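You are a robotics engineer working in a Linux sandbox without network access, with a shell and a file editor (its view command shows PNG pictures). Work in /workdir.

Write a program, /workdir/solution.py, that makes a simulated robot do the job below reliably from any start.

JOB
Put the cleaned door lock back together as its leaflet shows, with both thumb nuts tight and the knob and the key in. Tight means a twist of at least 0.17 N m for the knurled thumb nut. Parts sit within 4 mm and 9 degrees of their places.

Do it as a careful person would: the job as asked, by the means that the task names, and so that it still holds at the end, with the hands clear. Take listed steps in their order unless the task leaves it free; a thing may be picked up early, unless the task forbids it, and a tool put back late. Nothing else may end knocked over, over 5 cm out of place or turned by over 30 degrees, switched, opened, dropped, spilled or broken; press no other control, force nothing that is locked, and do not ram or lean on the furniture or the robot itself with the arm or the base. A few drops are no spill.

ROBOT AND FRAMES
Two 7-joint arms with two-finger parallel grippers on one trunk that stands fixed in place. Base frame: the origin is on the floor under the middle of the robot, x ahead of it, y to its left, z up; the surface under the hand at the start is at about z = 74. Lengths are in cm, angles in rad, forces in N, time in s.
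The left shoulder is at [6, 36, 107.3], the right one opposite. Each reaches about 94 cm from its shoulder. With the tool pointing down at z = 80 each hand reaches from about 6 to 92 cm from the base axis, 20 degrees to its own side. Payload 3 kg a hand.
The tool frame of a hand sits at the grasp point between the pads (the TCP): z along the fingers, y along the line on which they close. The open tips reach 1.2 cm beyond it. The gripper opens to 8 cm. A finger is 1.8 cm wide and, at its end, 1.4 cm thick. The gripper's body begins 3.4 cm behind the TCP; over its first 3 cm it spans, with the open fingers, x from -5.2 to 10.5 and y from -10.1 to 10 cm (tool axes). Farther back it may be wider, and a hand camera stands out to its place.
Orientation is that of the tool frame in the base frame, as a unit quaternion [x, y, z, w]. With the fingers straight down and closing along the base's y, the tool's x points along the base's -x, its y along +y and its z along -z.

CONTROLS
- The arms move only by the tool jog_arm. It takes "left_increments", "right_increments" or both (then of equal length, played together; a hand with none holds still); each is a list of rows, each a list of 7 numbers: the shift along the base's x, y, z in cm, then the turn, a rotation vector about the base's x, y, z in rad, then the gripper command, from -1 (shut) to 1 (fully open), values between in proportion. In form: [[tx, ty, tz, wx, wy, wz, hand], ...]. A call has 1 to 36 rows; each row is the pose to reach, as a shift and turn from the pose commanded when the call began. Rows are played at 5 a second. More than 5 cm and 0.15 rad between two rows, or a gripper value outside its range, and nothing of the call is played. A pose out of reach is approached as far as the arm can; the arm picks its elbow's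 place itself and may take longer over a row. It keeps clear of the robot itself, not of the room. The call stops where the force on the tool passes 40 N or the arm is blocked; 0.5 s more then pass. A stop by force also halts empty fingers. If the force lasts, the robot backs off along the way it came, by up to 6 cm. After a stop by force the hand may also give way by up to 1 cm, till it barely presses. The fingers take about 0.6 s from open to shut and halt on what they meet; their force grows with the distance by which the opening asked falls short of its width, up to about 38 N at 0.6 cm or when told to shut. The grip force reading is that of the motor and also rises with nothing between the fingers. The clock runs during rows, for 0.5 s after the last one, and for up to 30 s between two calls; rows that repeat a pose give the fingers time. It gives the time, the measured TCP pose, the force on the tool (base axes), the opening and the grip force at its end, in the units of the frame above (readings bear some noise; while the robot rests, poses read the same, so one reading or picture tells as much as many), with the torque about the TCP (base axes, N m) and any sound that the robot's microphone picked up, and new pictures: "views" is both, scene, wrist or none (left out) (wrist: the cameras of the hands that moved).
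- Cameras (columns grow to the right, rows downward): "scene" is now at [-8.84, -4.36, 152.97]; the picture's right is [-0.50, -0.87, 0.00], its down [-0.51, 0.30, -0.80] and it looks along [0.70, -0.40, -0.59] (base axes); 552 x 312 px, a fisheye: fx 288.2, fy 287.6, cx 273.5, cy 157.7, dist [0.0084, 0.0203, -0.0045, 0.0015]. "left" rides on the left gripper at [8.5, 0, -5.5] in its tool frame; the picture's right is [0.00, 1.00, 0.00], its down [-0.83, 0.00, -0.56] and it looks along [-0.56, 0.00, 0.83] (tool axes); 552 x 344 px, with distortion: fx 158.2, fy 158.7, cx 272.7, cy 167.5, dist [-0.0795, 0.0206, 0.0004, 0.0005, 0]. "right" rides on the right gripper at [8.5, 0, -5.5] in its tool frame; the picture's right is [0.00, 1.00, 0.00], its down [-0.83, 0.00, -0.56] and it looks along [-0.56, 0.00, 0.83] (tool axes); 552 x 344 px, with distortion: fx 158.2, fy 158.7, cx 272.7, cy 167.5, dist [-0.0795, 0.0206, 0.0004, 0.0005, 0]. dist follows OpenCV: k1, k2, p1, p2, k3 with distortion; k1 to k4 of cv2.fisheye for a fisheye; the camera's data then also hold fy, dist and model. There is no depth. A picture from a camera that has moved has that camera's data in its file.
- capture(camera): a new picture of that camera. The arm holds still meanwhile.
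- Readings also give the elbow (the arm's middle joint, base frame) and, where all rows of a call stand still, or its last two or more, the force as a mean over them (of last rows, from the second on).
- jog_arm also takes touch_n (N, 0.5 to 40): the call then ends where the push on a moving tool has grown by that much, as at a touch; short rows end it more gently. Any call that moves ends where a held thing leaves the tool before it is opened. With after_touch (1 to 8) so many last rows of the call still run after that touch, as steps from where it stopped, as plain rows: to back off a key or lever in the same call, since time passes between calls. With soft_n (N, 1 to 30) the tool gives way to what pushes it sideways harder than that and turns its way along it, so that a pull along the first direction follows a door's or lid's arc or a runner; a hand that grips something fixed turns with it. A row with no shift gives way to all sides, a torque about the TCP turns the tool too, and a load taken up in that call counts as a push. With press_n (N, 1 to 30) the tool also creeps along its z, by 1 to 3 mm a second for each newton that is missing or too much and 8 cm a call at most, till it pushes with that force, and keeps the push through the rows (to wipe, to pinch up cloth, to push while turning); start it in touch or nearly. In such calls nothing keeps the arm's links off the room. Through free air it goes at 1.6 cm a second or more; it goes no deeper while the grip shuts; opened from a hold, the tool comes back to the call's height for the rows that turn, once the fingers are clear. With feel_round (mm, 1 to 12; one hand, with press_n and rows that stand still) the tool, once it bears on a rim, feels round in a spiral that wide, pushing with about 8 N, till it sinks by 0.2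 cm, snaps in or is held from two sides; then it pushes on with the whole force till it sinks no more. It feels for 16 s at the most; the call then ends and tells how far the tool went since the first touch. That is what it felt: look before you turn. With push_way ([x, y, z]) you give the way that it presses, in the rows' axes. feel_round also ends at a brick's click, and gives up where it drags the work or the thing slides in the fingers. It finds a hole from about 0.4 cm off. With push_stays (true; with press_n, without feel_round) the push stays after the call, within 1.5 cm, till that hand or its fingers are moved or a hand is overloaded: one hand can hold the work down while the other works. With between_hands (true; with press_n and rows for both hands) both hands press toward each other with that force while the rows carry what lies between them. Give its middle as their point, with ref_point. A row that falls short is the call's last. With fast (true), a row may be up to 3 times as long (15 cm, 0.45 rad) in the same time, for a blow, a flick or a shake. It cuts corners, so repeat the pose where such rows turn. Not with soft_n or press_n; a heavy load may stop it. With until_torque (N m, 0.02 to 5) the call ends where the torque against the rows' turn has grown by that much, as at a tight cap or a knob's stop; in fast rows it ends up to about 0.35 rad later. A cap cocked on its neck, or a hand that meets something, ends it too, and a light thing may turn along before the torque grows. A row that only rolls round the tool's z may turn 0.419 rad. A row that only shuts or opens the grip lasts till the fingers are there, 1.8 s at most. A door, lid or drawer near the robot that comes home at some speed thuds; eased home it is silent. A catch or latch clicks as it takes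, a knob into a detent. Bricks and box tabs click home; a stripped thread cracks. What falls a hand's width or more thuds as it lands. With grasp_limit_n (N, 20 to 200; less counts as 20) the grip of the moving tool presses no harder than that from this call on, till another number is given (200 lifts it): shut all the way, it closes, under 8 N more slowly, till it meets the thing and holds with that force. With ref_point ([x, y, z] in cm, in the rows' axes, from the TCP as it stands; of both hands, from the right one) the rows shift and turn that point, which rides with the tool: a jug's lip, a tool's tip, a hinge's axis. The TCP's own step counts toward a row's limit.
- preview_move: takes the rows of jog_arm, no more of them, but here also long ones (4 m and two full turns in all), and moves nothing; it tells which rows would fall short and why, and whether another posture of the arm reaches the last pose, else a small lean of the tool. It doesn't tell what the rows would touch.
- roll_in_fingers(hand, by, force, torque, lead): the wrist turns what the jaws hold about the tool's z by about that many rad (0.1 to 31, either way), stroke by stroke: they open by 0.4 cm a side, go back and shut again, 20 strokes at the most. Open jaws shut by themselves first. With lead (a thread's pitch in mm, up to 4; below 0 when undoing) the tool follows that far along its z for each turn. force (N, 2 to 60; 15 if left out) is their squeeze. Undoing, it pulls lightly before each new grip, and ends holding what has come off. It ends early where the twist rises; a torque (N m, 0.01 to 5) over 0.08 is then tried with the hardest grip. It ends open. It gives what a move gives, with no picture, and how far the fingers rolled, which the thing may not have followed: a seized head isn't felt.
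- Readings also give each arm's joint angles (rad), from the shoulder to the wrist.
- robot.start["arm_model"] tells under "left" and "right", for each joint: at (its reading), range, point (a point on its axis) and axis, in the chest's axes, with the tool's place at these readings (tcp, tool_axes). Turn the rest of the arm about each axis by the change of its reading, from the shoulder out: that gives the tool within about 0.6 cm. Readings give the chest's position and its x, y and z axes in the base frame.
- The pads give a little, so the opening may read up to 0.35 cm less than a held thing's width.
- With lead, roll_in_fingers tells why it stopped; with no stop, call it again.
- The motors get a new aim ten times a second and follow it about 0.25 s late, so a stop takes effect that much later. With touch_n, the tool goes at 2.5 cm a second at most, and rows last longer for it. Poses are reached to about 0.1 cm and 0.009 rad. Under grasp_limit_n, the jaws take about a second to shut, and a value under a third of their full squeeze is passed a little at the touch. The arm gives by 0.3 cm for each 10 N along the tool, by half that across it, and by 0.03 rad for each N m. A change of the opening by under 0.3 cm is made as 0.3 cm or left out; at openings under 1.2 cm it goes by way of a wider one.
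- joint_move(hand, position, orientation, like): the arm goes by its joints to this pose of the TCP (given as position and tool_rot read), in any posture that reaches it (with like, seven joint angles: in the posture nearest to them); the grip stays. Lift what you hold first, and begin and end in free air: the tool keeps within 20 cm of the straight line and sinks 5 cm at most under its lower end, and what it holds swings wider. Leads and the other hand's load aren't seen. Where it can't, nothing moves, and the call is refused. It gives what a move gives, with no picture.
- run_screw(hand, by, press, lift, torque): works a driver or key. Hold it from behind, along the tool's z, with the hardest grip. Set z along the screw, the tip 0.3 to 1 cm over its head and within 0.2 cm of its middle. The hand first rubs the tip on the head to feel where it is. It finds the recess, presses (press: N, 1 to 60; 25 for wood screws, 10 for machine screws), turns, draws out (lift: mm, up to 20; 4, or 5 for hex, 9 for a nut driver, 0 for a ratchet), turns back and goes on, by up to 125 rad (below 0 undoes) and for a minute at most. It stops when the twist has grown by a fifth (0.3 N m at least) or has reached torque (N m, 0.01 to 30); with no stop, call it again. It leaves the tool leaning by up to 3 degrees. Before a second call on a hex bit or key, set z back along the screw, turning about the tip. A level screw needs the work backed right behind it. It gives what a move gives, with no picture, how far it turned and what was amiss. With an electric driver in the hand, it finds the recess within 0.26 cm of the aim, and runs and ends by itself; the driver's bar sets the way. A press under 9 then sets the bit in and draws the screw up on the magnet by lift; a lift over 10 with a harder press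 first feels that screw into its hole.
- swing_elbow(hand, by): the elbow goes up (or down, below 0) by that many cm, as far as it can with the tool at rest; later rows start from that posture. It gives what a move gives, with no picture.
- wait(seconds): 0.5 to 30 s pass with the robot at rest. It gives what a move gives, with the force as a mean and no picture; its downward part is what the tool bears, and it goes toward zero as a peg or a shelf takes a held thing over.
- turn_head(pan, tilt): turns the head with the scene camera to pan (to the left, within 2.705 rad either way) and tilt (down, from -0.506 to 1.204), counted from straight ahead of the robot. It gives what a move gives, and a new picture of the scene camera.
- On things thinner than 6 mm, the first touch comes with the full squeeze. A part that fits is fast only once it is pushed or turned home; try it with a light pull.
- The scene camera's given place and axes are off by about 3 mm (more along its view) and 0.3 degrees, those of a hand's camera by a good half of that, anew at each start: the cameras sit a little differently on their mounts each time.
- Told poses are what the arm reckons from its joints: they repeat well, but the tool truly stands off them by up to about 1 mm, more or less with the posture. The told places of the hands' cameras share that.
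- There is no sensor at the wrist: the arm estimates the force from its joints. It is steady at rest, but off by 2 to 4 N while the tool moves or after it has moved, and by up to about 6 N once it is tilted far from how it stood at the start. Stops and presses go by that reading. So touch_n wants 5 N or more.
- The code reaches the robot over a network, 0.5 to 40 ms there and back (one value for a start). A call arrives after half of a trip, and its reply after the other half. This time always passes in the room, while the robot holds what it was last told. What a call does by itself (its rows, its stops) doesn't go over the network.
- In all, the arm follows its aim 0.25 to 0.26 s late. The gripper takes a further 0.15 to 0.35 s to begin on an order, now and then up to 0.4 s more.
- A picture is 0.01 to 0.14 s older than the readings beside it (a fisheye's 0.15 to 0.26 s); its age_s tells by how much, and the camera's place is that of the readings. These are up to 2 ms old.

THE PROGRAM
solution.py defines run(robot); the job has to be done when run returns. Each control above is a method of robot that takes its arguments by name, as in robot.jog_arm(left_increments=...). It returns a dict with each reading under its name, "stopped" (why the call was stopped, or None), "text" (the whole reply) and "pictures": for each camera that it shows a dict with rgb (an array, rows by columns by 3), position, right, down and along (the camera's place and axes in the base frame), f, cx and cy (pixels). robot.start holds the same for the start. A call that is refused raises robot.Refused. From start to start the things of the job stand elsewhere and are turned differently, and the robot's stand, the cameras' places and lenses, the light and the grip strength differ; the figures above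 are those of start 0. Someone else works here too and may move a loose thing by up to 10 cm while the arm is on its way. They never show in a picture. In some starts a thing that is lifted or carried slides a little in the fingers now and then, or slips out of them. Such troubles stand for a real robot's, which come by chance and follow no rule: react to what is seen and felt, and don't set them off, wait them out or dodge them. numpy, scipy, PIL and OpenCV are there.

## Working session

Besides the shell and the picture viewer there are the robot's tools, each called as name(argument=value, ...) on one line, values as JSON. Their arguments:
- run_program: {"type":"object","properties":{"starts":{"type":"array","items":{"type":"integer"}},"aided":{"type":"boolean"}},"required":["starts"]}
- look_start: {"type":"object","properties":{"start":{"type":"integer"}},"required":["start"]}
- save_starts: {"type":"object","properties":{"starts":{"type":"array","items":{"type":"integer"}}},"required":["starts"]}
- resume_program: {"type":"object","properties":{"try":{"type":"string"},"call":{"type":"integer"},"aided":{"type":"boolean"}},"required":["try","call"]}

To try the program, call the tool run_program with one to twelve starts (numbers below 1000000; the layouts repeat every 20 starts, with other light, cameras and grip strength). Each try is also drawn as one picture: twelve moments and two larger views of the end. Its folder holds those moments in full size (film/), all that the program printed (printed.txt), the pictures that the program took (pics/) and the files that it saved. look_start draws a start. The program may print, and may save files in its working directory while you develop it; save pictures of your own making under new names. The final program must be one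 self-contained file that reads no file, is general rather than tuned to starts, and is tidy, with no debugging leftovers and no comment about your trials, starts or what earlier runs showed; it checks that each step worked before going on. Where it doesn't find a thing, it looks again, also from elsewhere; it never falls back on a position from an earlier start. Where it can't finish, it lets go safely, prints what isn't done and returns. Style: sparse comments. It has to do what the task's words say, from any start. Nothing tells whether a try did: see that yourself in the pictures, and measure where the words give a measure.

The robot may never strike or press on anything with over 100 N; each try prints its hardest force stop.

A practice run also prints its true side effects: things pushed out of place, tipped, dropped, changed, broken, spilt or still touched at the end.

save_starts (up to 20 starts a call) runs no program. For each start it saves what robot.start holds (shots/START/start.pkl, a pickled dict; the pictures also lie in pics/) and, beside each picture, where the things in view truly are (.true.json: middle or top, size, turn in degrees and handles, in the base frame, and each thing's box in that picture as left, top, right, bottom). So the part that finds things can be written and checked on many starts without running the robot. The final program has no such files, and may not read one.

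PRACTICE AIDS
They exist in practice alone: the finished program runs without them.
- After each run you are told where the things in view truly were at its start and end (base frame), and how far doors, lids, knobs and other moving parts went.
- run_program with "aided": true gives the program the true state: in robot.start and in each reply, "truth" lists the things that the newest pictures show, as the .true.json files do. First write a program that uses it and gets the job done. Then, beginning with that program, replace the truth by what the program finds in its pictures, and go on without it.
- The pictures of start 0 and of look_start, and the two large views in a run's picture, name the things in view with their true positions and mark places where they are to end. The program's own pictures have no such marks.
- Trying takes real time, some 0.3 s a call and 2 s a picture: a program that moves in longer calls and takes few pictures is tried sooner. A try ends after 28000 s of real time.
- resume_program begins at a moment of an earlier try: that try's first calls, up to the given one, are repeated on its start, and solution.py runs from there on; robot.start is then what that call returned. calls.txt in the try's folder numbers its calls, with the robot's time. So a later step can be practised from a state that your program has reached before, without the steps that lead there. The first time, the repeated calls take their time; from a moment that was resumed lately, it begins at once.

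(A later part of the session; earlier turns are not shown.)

```bash
cd /workdir; cat src/a_geometry.py src/b_shapes.py
```

```text
"""Reassemble the door lock in the order of its leaflet. Lengths are in cm, poses are 4x4 matrices."""
import itertools
from dataclasses import dataclass, replace
from functools import cache, cached_property
from operator import itemgetter

import cv2
import numpy as np
from scipy import ndimage
from scipy.spatial import cKDTree
from scipy.spatial.transform import Rotation

X, Y, Z = np.eye(3)
rad = np.radians
SCORE = itemgetter(1)


class Trouble(Exception):
    """A step can't be carried out as planned."""


def unit(v):
    return v / (np.linalg.norm(v, axis=-1, keepdims=True) + 1e-12)


def turn(vector):
    return cv2.Rodrigues(np.asarray(vector, float))[0]


def rotvec(matrix):
    return Rotation.from_matrix(matrix[:3, :3]).as_rotvec()


def frame(origin=(0, 0, 0), axes=np.eye(3)):
    pose = np.eye(4)
    pose[:3, :3], pose[:3, 3] = axes, origin
    return pose


def inv(pose):
    return frame(-pose[:3, 3] @ pose[:3, :3], pose[:3, :3].T)


def apply(pose, points):
    return np.asarray(points, float) @ pose[:3, :3].T + pose[:3, 3]


def shifted(pose, by):
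    return frame(pose[:3, 3] + by, pose[:3, :3])


def twisted(pose, twist, about):
    axes = turn(twist[3:])
    return frame(about + twist[:3] + axes @ (pose[:3, 3] - about), axes @ pose[:3, :3])


def twist_between(a, b):
    return np.r_[b[:3, 3] - a[:3, 3], rotvec(b @ inv(a))]


def angle(a, b):
    return np.arccos(np.clip(unit(a) @ unit(b), -1, 1))


def aligning(a, b):
    """The shortest turn that takes direction a to b."""
    axis = np.cross(a, b)
    if np.linalg.norm(axis) < 1e-9:
        axis = np.cross(a, [0.6, 0.8, 0.1])
    return turn(unit(axis) * angle(a, b))


def tool_axes(yaw, pitch=0.0):
    """Fingers down, the camera facing the way of yaw; pitch raises the camera's side."""
    return turn(Z * yaw) @ turn(Y * pitch) @ np.diag([-1.0, 1, -1])


def box(x0, x1, y0, y1):
    return np.array([[x0, y0], [x1, y0], [x1, y1], [x0, y1]], float)


def disc(x, y, radius):
    return np.array([x, y, radius], float)


def mirrored(*half):
    return np.array([*half, *[(x, -y) for x, y in half[::-1]]], float)


def within(ring, x, y):
    if ring.ndim == 1:
        return np.hypot(x - ring[0], y - ring[1]) < ring[2]
    inside = False
    for (ax, ay), (bx, by) in zip(ring, np.roll(ring, -1, 0)):
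        if ay != by:
            inside = inside ^ (((ay > y) != (by > y)) & (x < (bx - ax) * (y - ay) / (by - ay) + ax))
    return inside


def line(a, b, spacing):
    count = max(2, int(np.linalg.norm(b - a) / spacing))
    return a + (np.arange(count)[:, None] + 0.5) / count * (b - a), np.tile(unit(b - a), (count, 1))


def circle(centre, u, v, spacing):
    count = max(8, int(2 * np.pi * np.linalg.norm(u) / spacing))
    a = np.arange(count)[:, None] * 2 * np.pi / count
    return centre + np.cos(a) * u + np.sin(a) * v, unit(np.cos(a) * v - np.sin(a) * u)


class Prism:
    """An outline with holes, extruded along one of the axes."""

    def __init__(self, low, high, *rings, axis=2):
        self.low, self.high, self.rings = low, high, rings
        self.order = [i for i in range(3) if i != axis] + [axis]
        self.back = np.argsort(self.order)

    def bounds(self):
        ring = self.rings[0]
        flat = ring if ring.ndim == 2 else ring[:2] + [[-ring[2]], [ring[2]]]
        return np.array([[*flat.min(0), self.low], [*flat.max(0), self.high]])[:, self.back]

    def holds(self, *xyz):
        x, y, z = (xyz[i] for i in self.order)
        inside = within(self.rings[0], x, y)
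        for hole in self.rings[1:]:
            inside = inside & ~within(hole, x, y)
        return inside & (z > self.low) & (z < self.high)

    def upright(self, x, y, spacing):
        return line(np.array([x, y, self.low]), np.array([x, y, self.high]), spacing)

    def creases(self, spacing):
        found = []
        for ring, z in itertools.product(self.rings, (self.low, self.high)):
            if ring.ndim == 1:
                found.append(circle(np.array([*ring[:2], z]), X * ring[2], Y * ring[2], spacing))
                continue
            corners = np.c_[ring, np.full(len(ring), z)]
            for before, a, b in zip(np.roll(corners, 1, 0), corners, np.roll(corners, -1, 0)):
                found.append(line(a, b, spacing))
                if z == self.low and angle(a - before, b - a) > 0.6:
                    found.append(self.upright(*a[:2], spacing))
        return [(p[:, self.back], t[:, self.back]) for p, t in found]

    def contours(self, eye, spacing):
        ring = self.rings[0]
        if ring.ndim == 2:
            return []
        dx, dy = eye[self.order][:2] - ring[:2]
        if np.hypot(dx, dy) <= ring[2]:
            return []
        sides = np.arctan2(dy, dx) + np.arccos(ring[2] / np.hypot(dx, dy)) * np.array([1, -1])
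        found = [self.upright(ring[0] + ring[2] * np.cos(a), ring[1] + ring[2] * np.sin(a), spacing) for a in sides]
        return [(p[:, self.back], t[:, self.back]) for p, t in found]


class Ball:
    def __init__(self, centre, radii):
        self.centre, self.radii = np.array(centre, float), np.array(radii, float)

    def bounds(self):
        return np.array([self.centre - self.radii, self.centre + self.radii])

    def holds(self, *xyz):
        return sum(((v - c) / r) ** 2 for v, c, r in zip(xyz, self.centre, self.radii)) < 1

    def creases(self, spacing):
        return []

    def contours(self, eye, spacing):
        eye = (eye - self.centre) / self.radii
        u = unit(np.cross(eye, [0.6, 0.8, 0.1])) * np.sqrt(1 - 1 / (eye @ eye))
        points, tangents = circle(eye / (eye @ eye), u, np.cross(unit(eye), u), spacing / self.radii.max())
        return [(self.centre + points * self.radii, unit(tangents * self.radii))]


class Shape:
    """A union of solids, which tells its visible edges and what it hides. It has its colour between the heights painted."""

    def __init__(self, *solids, spacing=0.08, cell=0.04, painted=(-np.inf, np.inf)):
        self.solids, self.spacing, self.cell, self.painted = solids, spacing, cell, painted
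        corners = np.vstack([solid.bounds() for solid in solids])
        self.low, self.high = corners.min(0), corners.max(0)
        self.centre, self.radius = (self.low + self.high) / 2, np.linalg.norm(self.high - self.low) / 2
        self.origin = self.low - 2.5 * cell

    def holds(self, x, y, z):
        return np.any(np.broadcast_arrays(*[solid.holds(x, y, z) for solid in self.solids]), axis=0)

    def paints(self, points):
        return np.digitize(points[:, 2], self.painted) == 1

    @cached_property
    def filled(self):
        return self.holds(*np.ix_(*[np.arange(a, b + 3 * self.cell, self.cell) for a, b in zip(self.origin, self.high)]))

    @cached_property
    def core(self):
        return ndimage.binary_erosion(self.filled)

    @cached_property
    def shell(self):
        return self.origin + self.cell * np.argwhere(self.filled & ~self.core)

    @cached_property
    def skin(self):
        points = np.random.default_rng(0).permutation(self.shell)
        return points[np.sort(np.unique(np.floor(points / (2.5 * self.spacing)), axis=0, return_index=True)[1])]

    @cached_property
    def probes(self):
        """A few points of the skin, from the centre; their normals; and whether there is room in front of them."""
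        points, around = self.skin[:160], np.array(list(itertools.product((-2, 0, 2), repeat=3)))
        cells = np.rint((points - self.origin) / self.cell).astype(int)
        normals = unit(-1.0 * self.filled[tuple((cells[:, None] + around).transpose(2, 0, 1))] @ around)
        return points - self.centre, normals, self.tree.query(points + 0.55 * normals)[0] > 0.45

    @cached_property
    def tree(self):
        return cKDTree(self.skin)

    @cached_property
    def creases(self):
        found = [piece for solid in self.solids for piece in solid.creases(self.spacing)]
        points, tangents = (np.vstack(column) for column in zip(*found))
        u = unit(np.cross(tangents, np.where(np.abs(tangents[:, 2:]) > 0.9, X, Z)))
        around = [self.holds(*(points + 0.02 * (np.cos(a) * u + np.sin(a) * np.cross(tangents, u))).T)
                  for a in (np.arange(12) + 0.5) * np.pi / 6]
        keep = ~np.isin(np.sum(around, 0), (0, 6, 12))
        return points[keep], tangents[keep]

    def hides(self, points, eye):
        rays = unit(eye - points) + 1e-9
        a, b = (self.low - points) / rays, (self.high - points) / rays
        enter, leave = np.maximum(np.minimum(a, b).max(1), self.cell), np.maximum(a, b).min(1)
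        leave = np.minimum(leave, np.linalg.norm(eye - points, axis=1))
        hidden, met = np.zeros(len(points), bool), np.flatnonzero(leave > enter)
        if len(met):
            count = int(np.clip((leave - enter)[met].max() / (2 * self.cell), 8, 70))
            along = enter[met, None] + (leave - enter)[met, None] * (np.arange(count) + 0.5) / count
            cells = np.rint((points[met, None] + along[..., None] * rays[met, None] - self.origin) / self.cell)
            hidden[met] = self.core[tuple(cells.astype(int).transpose(2, 0, 1))].any(1)
        return hidden

    def edges(self, eye):
        found = [self.creases] + [piece for solid in self.solids for piece in solid.contours(eye, self.spacing)]
        points, tangents = (np.vstack(column) for column in zip(*found))
        seen = ~self.hides(points, eye)
        return points[seen], tangents[seen]


def hand_boxes(opening):
    """The hand as boxes (low corner, high corner) in the tool frame; the first six are the fingers."""
    half = opening / 2
    finger = [((-0.9, half, -0.6), (0.9, half + 1.4, 1.2)), ((-1.0, half, -1.3), (1.0, half + 1.9, -0.6)),
              ((-1.05, half, -3.4), (1.05, half + 2.65, -1.3))]
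    other = [((a[0], -b[1], a[2]), (b[0], -a[1], b[2])) for a, b in finger]
    return np.array(finger + other + [
        ((-2.2, -10.2, -4.5), (2.2, 10.2, -3.4)), ((-3.0, -10.4, -10.0), (3.0, 10.4, -4.5)),
        ((-5.3, -1.9, -8.5), (-2.7, 1.9, -4.4)), ((2.7, -1.0, -10.0), (7.5, 1.0, -6.5)),
        ((-5.5, -5.5, -28.0), (5.5, 5.5, -10.0)), ((7.4, -1.9, -9.0), (11.0, 1.9, -4.6))])


@cache
def hand_points():
    """Points over the shut hand, piece by piece."""
    def faces(low, high, spacing):
        lines = [np.linspace(a, b, int(np.ceil((b - a) / spacing)) + 1) for a, b in zip(low, high)]
        points = np.stack(np.meshgrid(*lines), -1).reshape(-1, 3)
        return points[np.any(points == high, 1) | np.any(points[:, :2] == low[:2], 1)]

    boxes = hand_boxes(1e-6)
    return dict(corners=np.array([(x, y, 1.2) for x in (-0.9, 0.9) for y in (-1.4, -1e-6, 1e-6, 1.4)]),
                tips=np.vstack([faces(*b, 0.36) for b in boxes[[0, 3]]]),
                body=np.vstack([faces(*b, max(1, 0.2 * (b[1, 2] - b[0, 2]))) for b in boxes[6:]]),
                fingers=np.vstack([faces(*b, 0.55) for b in boxes[[1, 2, 4, 5]]]))


def lowest_of_hand(tools, openings):
    """The height of the hand's lowest point, for many poses."""
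    up, boxes = tools[..., 2, :3], hand_boxes(0)
    lowest = up @ boxes.mean(1).T - np.abs(up) @ (boxes[:, 1] - boxes[:, 0]).T / 2
    lowest[..., :6] -= np.abs(up[..., 1:2]) * openings[:, None] / 2
    return tools[..., 2, 3] + lowest.min(-1)


# The lock's frame lies under the middle of the case, with the bolts' heads toward -x and the latch at +y.
# The board's frame is the same while the case stands where it was found.
FLOOR, SEAT, LEDGE, RIM, STUD_TOP = 0.3, 0.4, 2.0, 2.3, 3.0
STUDS = ((-5.0, 0.7), (5.4, -2.4))
PIN, HUB, KEYHOLE = (0.7, -1.6), (2.2, 2.4), (-1.4, -3.8)
TABLE, HOME = -0.9, np.eye(4)
KNOB_HOLDER, KEY_HOLDER = (14.8, 3.2), (22.6, 3.2)
BRASS_REST, COPPER_REST, COVER_REST = (15, -6), (15, -12), (-18, 6.5)

CASE = Shape(
    Prism(0, FLOOR, box(-7.5, 7.5, -5, 5)),
    Prism(FLOOR, RIM, np.array([(-7.5, -3.0), (-7.5, -5), (7.5, -5), (7.5, 5), (-7.5, 5), (-7.5, 3.4), (-7.15, 3.4),
                                (-7.15, 4.65), (7.15, 4.65), (7.15, -4.65), (-7.15, -4.65), (-7.15, -3.0)])),
    Prism(FLOOR, RIM, box(-7.5, -7.15, -0.2, 1.4)),
    *[Prism(FLOOR, LEDGE, box(6.58, 7.15, 4.05, 4.65) * signs) for signs in itertools.product((1, -1), (1, -1))],
    *[Prism(FLOOR, LEDGE, disc(*stud, 0.47)) for stud in STUDS],
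    *[Prism(LEDGE, STUD_TOP - 0.1, disc(*stud, 0.29)) for stud in STUDS],
    Prism(FLOOR, 1.75, disc(*PIN, 0.27)),
    Prism(FLOOR, 0.43, disc(*HUB, 1.1), disc(*HUB, 0.9)),
    Prism(FLOOR, 0.4, disc(*KEYHOLE, 0.6), disc(*KEYHOLE, 0.42)),
    *[Prism(FLOOR, 0.7, box(-4.6, -4.1, 2.4 + 0.48 * s, 2.4 + 0.82 * s)) for s in (1, -1)],
    *[Prism(FLOOR, 0.55, box(4.9, 6.6, 2.4 + 0.63 * s, 2.4 + 0.92 * s)) for s in (1, -1)],
    spacing=0.12, cell=0.05)
DEAD_BOLT = Shape(
    Prism(0, 1.55, box(-5.5, -2.2, -1.28, 1.28)),
    Prism(0, 0.3, box(-2.2, 5.47, -1.1, 1.1), box(2.88, 4.72, -0.36, 0.36)),
    Prism(0.3, 1.23, disc(0.67, 0, 0.25)), spacing=0.1)
LEVER = Shape(Prism(
    0, 0.35, mirrored((-2.9, 1.0), (-2.82, 1.19), (-2.62, 1.28), (0.45, 1.28), (2.28, 0.83), (2.62, 0.62), (2.86, 0.2)),
    disc(1.98, 0, 0.33), mirrored((-2.1, 0.57), (-1.32, 0.57), (-1.32, 0.28), (-0.82, 0.28), (-0.82, 0.57), (-0.05, 0.57))))
LATCH = Shape(
    Prism(0, 1.55, np.array([(-6.4, -0.88), (-6.4, -0.35), (-5.33, 0.88), (-3.67, 0.88), (-3.67, -0.88)])),
    Prism(0, 1.07, box(-3.67, 1.77, -0.4, 0.4)),
    Prism(0, 0.82, box(1.77, 6.38, -2.02, 2.02), box(2.2, 5.83, -1.59, 1.59)), spacing=0.1)
FOLLOWER = Shape(
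    Prism(0, 1.58, disc(0, 0, 0.82), box(-0.4, 0.4, -0.4, 0.4)),
    *[Prism(0.38, 1.0, box(-0.25, 0.25, 0.7 * s, 1.35 * s)) for s in (1, -1)], spacing=0.06)
SPRING = Shape(Prism(-1.5, 1.5, disc(0, 0.6, 0.58), axis=0), spacing=0.06)
COVER = Shape(
    Prism(0, 0.28, box(-7.04, 7.04, -4.53, 4.53), *[disc(*stud, 0.33) for stud in STUDS], disc(*HUB, 0.57),
          disc(*KEYHOLE, 0.38), box(-2.68, -1.7, KEYHOLE[1] - 0.22, KEYHOLE[1] + 0.22)),
    Prism(0.28, 1.4, disc(*HUB, 1.39), disc(*HUB, 0.57)), spacing=0.12, cell=0.05)
NUT = Shape(Prism(0, 0.43, disc(0, 0, 0.72), disc(0, 0, 0.28)), Prism(0.43, 1.3, disc(0, 0, 1.19), disc(0, 0, 0.28)),
            spacing=0.06)
KEY = Shape(
    Prism(0, 4.6, disc(0, 0, 0.28)),
    Prism(-0.22, 0.22, disc(0, 5.6, 1.2), disc(0, 5.6, 0.72), axis=1),
    Prism(-0.12, 0.12, box(-1.2, -0.2, 0.3, 1.2), axis=1), spacing=0.06)
KNOB = Shape(
    Prism(0, 2.55, box(-0.35, 0.35, -0.35, 0.35)), Prism(2.55, 2.95, disc(0, 0, 1.03)),
    Prism(2.95, 3.8, disc(0, 0, 0.8)), Ball((0, 0, 5.0), (2.17, 2.17, 1.47)), spacing=0.06, painted=(2.5, np.inf))
HOLDERS = Shape(
    Prism(0, 3.0, box(-2.2, 2.2, -2.2, 2.2) + KNOB_HOLDER, disc(*KNOB_HOLDER, 0.6)),
    Prism(0, 2.0, box(-2.35, 2.35, -1.6, 1.6) + KEY_HOLDER),
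    *[Prism(0, 0.95, box(x - 0.4, x + 0.4, -3.5, 3.5) + COVER_REST) for x in (-4, 4)],
    *[Prism(0, 0.95, box(x - 0.38, x + 0.38, -0.9, 0.9) + rest) for x in (-1.35, 1.3) for rest in (BRASS_REST, COPPER_REST)],
    spacing=0.12, cell=0.08)
BOARD = Shape(Prism(TABLE, 0, box(-26.5, 26.5, -19.5, 13.5)), spacing=0.16, cell=0.15)
```

```bash
cd /workdir; cat src/c_vision.py src/c_w_search.py src/d_arm.py
```

```text
def ramp(value, low, high):
    return np.clip((value - low) / (high - low), 0, 1)


class View:
    """A picture from a hand's camera, with the state of that hand."""

    def __init__(self, picture, arm):
        self.arm, self.told_tool, self.hand = arm, arm.told, hand_boxes(arm.width)
        self.rgb, self.lens = picture["rgb"], picture["dist"]
        self.focal, self.middle = np.array([picture["f"], picture["fy"]]), np.array([picture["cx"], picture["cy"]])
        axes = Rotation.from_matrix(np.c_[picture["right"], picture["down"], picture["along"]]).as_matrix()
        self.told = frame(picture["position"], axes)

    @property
    def pose(self):
        return inv(self.arm.origin) @ self.told @ self.arm.mount

    @property
    def tool(self):
        return inv(self.arm.origin) @ self.told_tool

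    @property
    def eye(self):
        return self.pose[:3, 3]

    def project(self, points):
        local = apply(inv(self.pose), points)
        x, y = (np.clip(local[..., i] / np.maximum(local[..., 2], 1e-3), -3, 3) for i in (0, 1))
        k1, k2, p1, p2, k3 = self.lens
        square = x * x + y * y
        scale = 1 + square * (k1 + square * (k2 + square * k3))
        return self.middle + self.focal * np.stack([x * scale + 2 * p1 * x * y + p2 * (square + 2 * x * x),
                                                    y * scale + 2 * p2 * x * y + p1 * (square + 2 * y * y)], -1)

    def frames(self, pixels):
        return np.all((pixels > 3) & (pixels < [self.rgb.shape[1] - 4, 0.8 * self.rgb.shape[0]]), -1)

    def behind_fingers(self, points):
        start = apply(inv(self.tool), points)[:, None]
        rays = apply(inv(self.tool), self.eye) - start + 1e-9
        a, b = (self.hand[:6, 0] - 0.05 - start) / rays, (self.hand[:6, 1] + 0.05 - start) / rays
        return np.any(np.maximum(np.minimum(a, b).max(2), 0) < np.maximum(a, b).min(2), 1)

    def sees(self, points, things):
        seen = self.frames(self.project(points)) & ~self.behind_fingers(points)
        for shape, pose in things:
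            seen[seen] = ~shape.hides(apply(inv(pose), points[seen]), apply(inv(pose), self.eye))
        return seen

    @cached_property
    def features(self):
        red, green, blue = np.sqrt(cv2.GaussianBlur(self.rgb.astype(np.float32), (0, 0), 0.5) / 255 + 0.02).T
        return np.ascontiguousarray(np.array([(red + green + blue) / 3, 1.5 * (red - green), 1.5 * (green - blue)]).T)

    @cached_property
    def unblocked(self):
        mask = np.ones(self.rgb.shape[:2], np.float32)
        for low, high in self.hand[:6]:
            corners = self.project(apply(self.tool, list(itertools.product(*zip(low - 0.15, high + 0.15)))))
            cv2.fillConvexPoly(mask, cv2.convexHull(np.int32(corners)), 0)
        mask[int(0.8 * len(mask)):] = mask[:2] = mask[:, :2] = mask[:, -2:] = 0
        return mask

    @cached_property
    def colours(self):
        """How much each pixel looks like each material, judged against the wood."""
        red, green, blue = np.log(cv2.GaussianBlur(self.rgb.astype(np.float32), (0, 0), 0.7) + 8).transpose(2, 0, 1)
        tones, wood = np.dstack([red - green, green - blue, green]), np.array([0.15, 0.3, 4.9])
        for width in (0.14, 0.08):
            alike = np.all(np.abs(tones - wood) < [0.7 * width, width, 1.2], 2) & (self.unblocked > 0)
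            wood = np.median(tones[alike], 0) if alike.sum() > 500 else wood
        warm, yellow, light = (tones - np.float32(wood)).transpose(2, 0, 1)
        grey, blued = ramp(0.54 * warm - 0.84 * yellow, 0.05, 0.12), ramp(-yellow, 0.36, 0.46)
        brass = np.minimum(ramp(yellow, 0.12, 0.28), ramp(yellow - 2 * warm, -0.05, 0.15))
        copper, grey = ramp(warm - 0.4 * yellow, 0.14, 0.24), grey * (1 - blued)
        return dict(brass=brass, copper=copper, blue=blued,
                    steel=grey * ramp(light, -1.0, -0.6), black=grey * ramp(-light, 0.2, 0.6),
                    table=ramp(yellow / 3 - warm, 0.09, 0.13) * ramp(warm, -0.38, -0.32) * ramp(-yellow, 0, 0.05),
                    wood=ramp(yellow, -0.13, -0.08) * ramp(warm, -0.1, -0.06) * (1 - brass) * (1 - copper))

    def showing(self, material, shape=None):
        """For each pixel, the material it shows and how much it counts. Things far wider than a given shape hardly do."""
        shown, counted = self.colours[material] * self.unblocked, self.unblocked
        if shape is not None:
            reach = (np.median(shape.high - shape.low) / 2 + 0.7) * self.focal[0] / max(self.eye[2] - shape.high[2], 5)
            covered = (self.colours["wood"] + self.colours["table"]) * self.unblocked < 0.5
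            inner = cv2.distanceTransform(np.uint8(covered), cv2.DIST_L2, 3) > reach
            small = cv2.distanceTransform(np.uint8(~inner), cv2.DIST_L2, 3) > 1.25 * reach + 2
            shown, counted = shown * small, counted * np.float32(np.where(small | ~covered, 1, 0.3))
        return np.dstack([shown, counted])

    def outline(self, shape, pose, others):
        """The points of a shape's edges that this view should show, and the normals to them in the picture."""
        points, tangents = shape.edges(apply(inv(pose), self.eye))
        placed = apply(pose, points)
        along = self.project(apply(pose, points + 0.01 * tangents)) - self.project(placed)
        seen = self.sees(placed, others) & (np.linalg.norm(along, axis=1) > 0.02)
        return points[seen], unit(along[seen])[:, ::-1] * [-1, 1]

    def nearest_edges(self, pixels, normals, reach):
        """How far along each normal the picture has an edge, and how strong it is, from 0 to 1."""
        steps = np.arange(-reach - 1, reach + 1.01, 0.5)
        spots = pixels[:, None] + steps[:, None] * normals[:, None]
        profile = sum(sample(self.features, spots + side * normals[:, None, ::-1] * [-1, 1], cv2.INTER_CUBIC)
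                      for side in (-1, 0, 1)) / 3
        slope = np.linalg.norm(profile[:, 2:] - profile[:, :-2], axis=2)
        before, at, after, steps = slope[:, :-2], slope[:, 1:-1], slope[:, 2:], steps[2:-2]
        merit = ((at >= before) & (at >= after)) * np.minimum(at, 0.08) ** 0.7 * np.exp(-1.4 * (steps / reach) ** 2)
        best = np.arange(len(pixels)), merit.argmax(1)
        offset = steps[best[1]] + 0.25 * (before - after)[best] / np.minimum((before - 2 * at + after)[best], -1e-6)
        found = merit[best] > 0
        return offset * found, np.clip((at[best] - 0.008) / 0.04, 0, 1) * found


def sample(image, pixels, interpolation=cv2.INTER_LINEAR):
    flat = pixels.reshape(-1, 2).astype(np.float32)
    rows = np.resize(flat, (len(flat) // 1000 + 1, 1000, 2))
    values = cv2.remap(image, rows, None, interpolation, borderMode=cv2.BORDER_REPLICATE)
    return values.reshape(-1, *image.shape[2:])[:len(flat)].reshape(pixels.shape[:-1] + image.shape[2:])


FREE = np.array([3, 3, 3, 1, 1, 1.0])
UPRIGHT = np.array([3, 3, 3, 1e-5, 1e-5, 1])
LEVEL = np.array([3, 3, 1e-5, 1e-5, 1e-5, 1])
MOUNT_PLAY = np.array([0.2, 0.2, 0.2, 0.004, 0.004, 0.004])


def fit(shape, pose, views, play=FREE, axes=np.eye(3), others=(), reaches=(4, 3, 2, 1.5, 1.5), calibrate=None):
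    """Moves a shape till its edges lie on those in the views; returns its pose and the share of edges that do.

    play is the doubt in the pose, as shifts along and turns about axes. calibrate is an arm whose camera is fitted too.
    """
    basis = np.kron(np.eye(2), axes)
    doubt = np.r_[play, MOUNT_PLAY] if calibrate else play
    gone, support = np.zeros(len(doubt)), 0.0
    for reach in reaches:
        matches = []
        for view in views:
            points, normals = view.outline(shape, pose, others)
            if len(points):
                pixels = view.project(apply(pose, points))
                offsets, strength = view.nearest_edges(pixels, normals, reach)
                matches.append((view, points, normals, pixels + offsets[:, None] * normals, strength))
        if not matches:
            return pose, 0.0
        for _ in range(3):
            centre, rows, errors = apply(pose, shape.centre), [], []
            for view, points, normals, targets, _ in matches:
                placed = apply(pose, points)
                pixels = view.project(placed)
                slope = np.sum((view.project(placed + 0.01 * np.eye(3)[:, None]) - pixels) * normals, 2).T / 0.01
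                row = np.c_[slope, np.cross(placed - centre, slope)] @ basis
                if calibrate:
                    own = np.c_[slope, np.cross(placed - view.eye, slope)] @ np.kron(np.eye(2), view.pose[:3, :3])
                    row = np.c_[row, -own]
                rows.append(row * doubt)
                errors.append(np.sum((targets - pixels) * normals, 1))
            rows, errors = np.vstack(rows), np.concatenate(errors)
            strength = np.concatenate([match[4] for match in matches])
            weighted = rows.T * strength ** 2 / (1 + (4 * errors / reach) ** 2)
            step = np.linalg.solve(weighted @ rows + np.eye(len(doubt)), weighted @ errors - gone)
            gone += step
            pose = twisted(pose, basis @ (step * doubt)[:6], centre)
            if calibrate:
                calibrate.mount = calibrate.mount @ twisted(np.eye(4), (step * doubt)[6:], np.zeros(3))
        support = float(np.mean(strength * np.exp(-(errors / 0.7) ** 2)))
    return pose, support


def calibrate(arm, views, lock, others):
    """Finds how a hand's camera sits on its mount, and where the arm takes the lock to be, from views of the case."""
    results = []
    for shift in np.vstack([np.zeros(3), 0.35 * np.eye(3), -0.35 * np.eye(3)]):
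        arm.mount = frame(shift)
        results.append((*fit(CASE, lock, views, LEVEL, others=others, reaches=(6, 4, 3, 2), calibrate=arm), arm.mount))
    seen, _, arm.mount = max(results, key=SCORE)
    seen, support = fit(CASE, seen, views, LEVEL, others=others, reaches=(2, 1.5, 1.5), calibrate=arm)
    stripes = np.array([(0.88, y, z) for y in (-5.47, -4.97, 4.97, 5.47) for z in np.linspace(-0.4, 0.8, 8)])
    for _ in range(3):
        errors = []
        for view in views:
            offsets, strength = view.nearest_edges(view.project(apply(view.tool, stripes)), np.tile(X[:2], (32, 1)), 2.5)
            errors.append(np.where(strength > 0.3, offsets, np.nan).reshape(4, -1))
        aside = np.nanmean(np.nanmedian(np.hstack(errors), 1)) * np.linalg.norm(CAMERA) / views[0].focal[0]
        arm.mount = arm.mount @ frame(-X * aside)
    seen, _ = fit(CASE, seen, views, LEVEL, others=others, reaches=(1.5, 1.5))
    arm.origin = arm.origin @ seen @ inv(lock)
    return support


def find_case(view, span=45, cell=0.25):
    """The pose of the case in a view from above, and how sure that is: a dark rim with light around it."""
    line = np.arange(-span, span, cell)
    grid = np.stack(np.meshgrid(line, line, [RIM / 2], indexing="ij"), -1)[:, :, 0]
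    dark = sample(view.showing("black")[..., 0], view.project(grid))
    near = np.stack(np.meshgrid(*[np.arange(-11, 11.1, cell)] * 2, indexing="ij"), -1)
    guesses = []
    for yaw in np.arange(0, np.pi, rad(6)):
        out = (np.abs(near @ turn(Z * yaw)[:2, :2]) - CASE.high[:2]).max(2)
        rim, around = (out < 0) & (out > -0.8), (out > 0.8) & (out < 2)
        response = cv2.filter2D(dark, -1, rim / rim.sum() - around / around.sum())
        for at in np.argwhere((response > 0.3) & (response == ndimage.maximum_filter(response, 25))):
            guesses.append((response[tuple(at)], grid[tuple(at)] * [1, 1, 0], yaw))
    guesses = sorted(guesses, key=lambda guess: -guess[0])[:8]
    return max((fit(CASE, frame(spot, turn(Z * (yaw + flip))), [view], LEVEL, reaches=(5, 4, 3, 2, 1.5))
                for _, spot, yaw in guesses for flip in (0, np.pi)), key=SCORE, default=(HOME, 0))


class Hull:
    """How much each cell of a block of space shows one material in all the views."""

    def __init__(self, views, material, low, high, cell, shape=None):
        self.low, self.cell = low, cell
        self.grid = np.stack(np.meshgrid(*[np.arange(a, b, cell) for a, b in zip(low, high)], indexing="ij"), -1)
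        steepness = np.array([unit(view.eye - self.grid[:, :, :1] * [1, 1, 0])[..., 2:] ** 3 for view in views])
        shown, counted = sum(weight * sample(view.showing(material, shape), view.project(self.grid))
                             for view, weight in zip(views, steepness / steepness.max(0))).transpose(3, 0, 1, 2)
        self.values = (shown / np.maximum(counted, min(len(views), 1.5))) ** 2

    def at(self, points):
        return ndimage.map_coordinates(self.values, np.moveaxis((points - self.low) / self.cell, -1, 0), order=1)

    def match(self, shape, axes, centres):
        """For many poses at once: the material on the shape's upper side, less that just beside it."""
        points, normals, beside = shape.probes
        up = axes[:, 2] @ normals.T
        inside, outside = (self.at(centres[:, None] + (points + gap * normals) @ axes.transpose(0, 2, 1))
                           for gap in (-0.1, 0.55))
        return (np.average(inside, 1, shape.paints(points + shape.centre) * (np.maximum(up, 0) + 0.1))
                - 0.8 * np.average(outside, 1, beside * (1 - up ** 2) + 1e-6))

    def search(self, shape, ground, allowed, count, lifts):
        """Likely poses of the shape, the best first. ground gives the height under points; the shape may lie lifts over it."""
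        rng = np.random.default_rng(0)
        top = self.values.max(2)
        odds = (top * (1.05 - ndimage.uniform_filter(top, round(7 / self.cell))) ** 2 * allowed(self.grid[:, :, 0])).ravel()
        spots = self.grid[:, :, 0].reshape(-1, 3)[rng.choice(len(odds), count, p=(odds + 1e-9) / (odds + 1e-9).sum())]
        spots[:, 2] = rng.choice(lifts, count)
        odd = rng.random(count) < 0.5
        turns = Rotation.from_rotvec(Z * rng.uniform(0, 2 * np.pi, (count, 1)))
        turns = turns * Rotation.from_rotvec(odd[:, None] * rng.normal(size=(count, 3)) * rng.choice([0.4, 1.5], (count, 1)))

        def rate(turns, spots):
            axes, centres = turns.as_matrix(), spots * [1, 1, 0]
            placed = centres[:, None] + shape.probes[0] @ axes.transpose(0, 2, 1)
            centres[:, 2] = (ground(placed) - placed[..., 2]).max(1) + spots[:, 2]
            return self.match(shape, axes, centres) - 0.06 * spots[:, 2] - 0.06 * odd - ~allowed(centres), centres

        merit, centres = rate(turns, spots)
        for size in np.geomspace(1, 0.12, 30):
            spin = size * rng.normal(size=(count, 3)) * np.where(odd[:, None], 1, Z) * min(0.6, 1.6 / shape.radius)
            new_turns = Rotation.from_rotvec(spin) * turns
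            new_spots = spots + size * rng.normal(size=(count, 3)) * (0.4 + 0.15 * shape.radius) * [1, 1, 0.4]
            new_spots[:, 2] = np.clip(new_spots[:, 2], 0, max(lifts) + 1)
            new_merit, new_centres = rate(new_turns, new_spots)
            better = new_merit > merit
            turns[better], spots[better] = new_turns[better], new_spots[better]
            merit[better], centres[better] = new_merit[better], new_centres[better]
        order = np.argsort(-merit)
        return [frame(centre - axes @ shape.centre, axes) for centre, axes in zip(centres[order], turns.as_matrix()[order])]


WORK_SPOT = (45, -5, 74.9)
CAMERA = np.array([8.5, 0, -5.5])


def camera_at(point, yaw, pitch=0.0):
    """The tool pose that puts the hand's camera at a point."""
    axes = tool_axes(yaw, pitch)
    return frame(point - axes @ CAMERA, axes)


class Arm:
    """One arm with its hand camera. Its poses are in the board's frame, which it takes to lie at origin."""

    def __init__(self, robot, side):
        self.robot, self.side = robot, side
        self.outward = 1 if side == "left" else -1
        model = robot.start["arm_model"][side]
        chest = frame(robot.start["chest position"], np.array(robot.start["chest axes"]).T)
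        self.zero, self.limits = np.array(model["at"]), np.array(model["range"])
        self.pivots, self.axes = apply(chest, model["point"]), unit(np.array(model["axis"]) @ chest[:3, :3].T)
        self.zero_pose = chest @ frame(model["tcp"], Rotation.from_matrix(np.array(model["tool_axes"]).T).as_matrix())
        self.mount, self.origin, self.calibrated = np.eye(4), frame(WORK_SPOT), False
        self.read(robot.start)
        self.commanded, self.opening = self.told, 8.0

    @property
    def pose(self):
        return inv(self.origin) @ self.told

    @property
    def aim(self):
        return inv(self.origin) @ self.commanded

    def read(self, reply):
        def own(name):
            return np.array(reply[f"{self.side}_{name}"])

        self.told = frame(own("position"), Rotation.from_quat(own("tool_rot")).as_matrix())
        self.joints, self.width = own("joint angles"), float(own("width"))
        self.force, self.torque = own("contact_force"), own("ft_torque")
        return reply

    def chain(self, joints):
        """The tool's pose, and each joint's pivot and axis."""
        moved, pivots, axes = np.eye(4), [], []
        for pivot, axis, by in zip(self.pivots, self.axes, joints - self.zero):
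            pivots.append(apply(moved, pivot))
            axes.append(moved[:3, :3] @ axis)
            spin = turn(axis * by)
            moved = moved @ frame(pivot - spin @ pivot, spin)
        return moved @ self.zero_pose, np.array(pivots), np.array(axes)

    def solve(self, pose, joints):
        """Joint angles for a pose, with the third joint left as it is."""
        joints, free = np.array(joints, float), [0, 1, 3, 4, 5, 6]
        for _ in range(25):
            at, pivots, axes = self.chain(joints)
            error = np.r_[(pose[:3, 3] - at[:3, 3]) / 30, cv2.Rodrigues(pose[:3, :3] @ at[:3, :3].T)[0].ravel()]
            if np.abs(error).max() < 1e-3:
                joints[6] = (joints[6] - self.limits[6].mean() + np.pi) % (2 * np.pi) - np.pi + self.limits[6].mean()
                return joints
            jacobian = np.c_[np.cross(axes, at[:3, 3] - pivots) / 30, axes][free]
            step = np.linalg.solve(jacobian @ jacobian.T + 1e-4 * np.eye(6), jacobian @ error)
            joints[free] += step * min(1, 0.6 / np.abs(step).max())
        return None

    def posture(self, pose):
        """A posture clear of the joints' ends, with the elbow up and not out toward the room."""
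        pose = self.origin @ pose
        to = pose[:3, 3] - self.pivots[0]
        heading = np.arctan2(to[1], to[0]) * self.axes[0, 2]
        guess = np.array([heading, 0.4, 0, 2.2, 0, 0.6, 0])
        guess[6] = rotvec(inv(self.chain(guess)[0]) @ pose)[2]
        for swing in (0, 0.3, -0.3, 0.6, -0.6, 0.9, -0.9):
            guess[2] = swing
            joints = self.solve(pose, guess)
            if joints is None:
                if swing == 0:
                    return None
                continue
            margin = np.minimum(joints - self.limits[:, 0], self.limits[:, 1] - joints)
            elbow_out = (self.chain(joints)[1][3, 1] - self.pivots[0, 1]) * self.outward
            if np.all(margin > [0.1, 0.1, 0.1, 0.015, 0.1, 0.1, 0.25]) and elbow_out < 3.5:
                return joints
        return None

    def swing_to(self, pose):
        joints, pose = self.posture(pose), self.origin @ pose
        if joints is None:
            raise Trouble(f"the {self.side} arm can't reach that far")
        try:
            reply = self.robot.joint_move(hand=self.side, position=pose[:3, 3].tolist(), like=joints.tolist(),
                                          orientation=Rotation.from_matrix(pose[:3, :3]).as_quat().tolist())
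        except self.robot.Refused as refusal:
            raise Trouble(f"the {self.side} arm can't get there: {refusal}") from None
        self.commanded = self.told if self.read(reply)["stopped"] else pose
        if reply["stopped"]:
            raise Trouble(f"the {self.side} arm was stopped: {reply['stopped']}")

    def follow(self, poses, **options):
        """Goes through the poses, a fifth of a second each; tells why it stopped on the way, if it did."""
        for first in range(0, len(poses), 20):
            way = [self.origin @ pose for pose in poses[first:first + 20]]
            rows = [[*twist_between(self.commanded, pose).tolist(), self.opening / 4 - 1] for pose in way]
            reply = self.read(self.robot.jog_arm(**{f"{self.side}_increments": rows}, **options))
            self.commanded = self.told if reply["stopped"] or "out of reach" in reply["text"] else way[-1]
            if reply["stopped"] or np.linalg.norm((self.told - way[-1])[:3, 3]) > 2:
                return reply["stopped"] or "out of reach"
        return None

    def line_to(self, pose, step=3.0, start=None):
        start = self.aim if start is None else start
        twist = twist_between(start, pose)
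        count = int(np.ceil(max(np.linalg.norm(twist[:3]) / step, np.linalg.norm(twist[3:]) / 0.14, 0.5)))
        return [twisted(start, twist * (i + 1) / count, start[:3, 3]) for i in range(count)]

    def way_to(self, goal, step):
        """Poses from here to the goal, much as turning each joint evenly would give them."""
        joints = self.posture(goal)
        if joints is None:
            raise Trouble(f"the {self.side} arm can't reach that far")
        count = max(np.linalg.norm((goal - self.aim)[:3, 3]) / step, np.abs(joints - self.joints).max() / 0.1)
        shares = np.linspace(0, 1, int(count) + 2)
        way = [inv(self.origin) @ self.chain(self.joints + share * (joints - self.joints))[0] for share in shares]
        first, last = twist_between(way[0], self.aim), twist_between(way[-1], goal)
        return [twisted(pose, first + share * (last - first), pose[:3, 3]) for share, pose in zip(shares, way)]

    def move(self, pose, step=3.0, rest=1, **options):
        return self.follow(self.line_to(pose, step) + [pose] * rest, **options)

    def settle(self, pose, within=0.035):
        """Goes to the pose and takes out what friction leaves of the way."""
        self.move(pose, step=1.5)
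        for _ in range(3):
            error = twist_between(self.pose, pose)
            if np.linalg.norm(error[:2]) < within and abs(error[2]) < 0.1 and np.linalg.norm(error[3:]) < within / 7:
                break
            self.move(twisted(self.aim, 0.8 * np.clip(error, -0.15, 0.15), self.aim[:3, 3]))

    def set_opening(self, opening):
        self.opening = float(np.clip(opening, 0, 8))
        return self.follow([self.aim] * 3)

    def roll(self, **options):
        reply = self.read(self.robot.roll_in_fingers(hand=self.side, **options))
        self.commanded, self.opening = self.told, self.width
        return reply["stopped"]

    def look(self):
        return View(self.robot.capture(camera=self.side)["pictures"][self.side], self)
```

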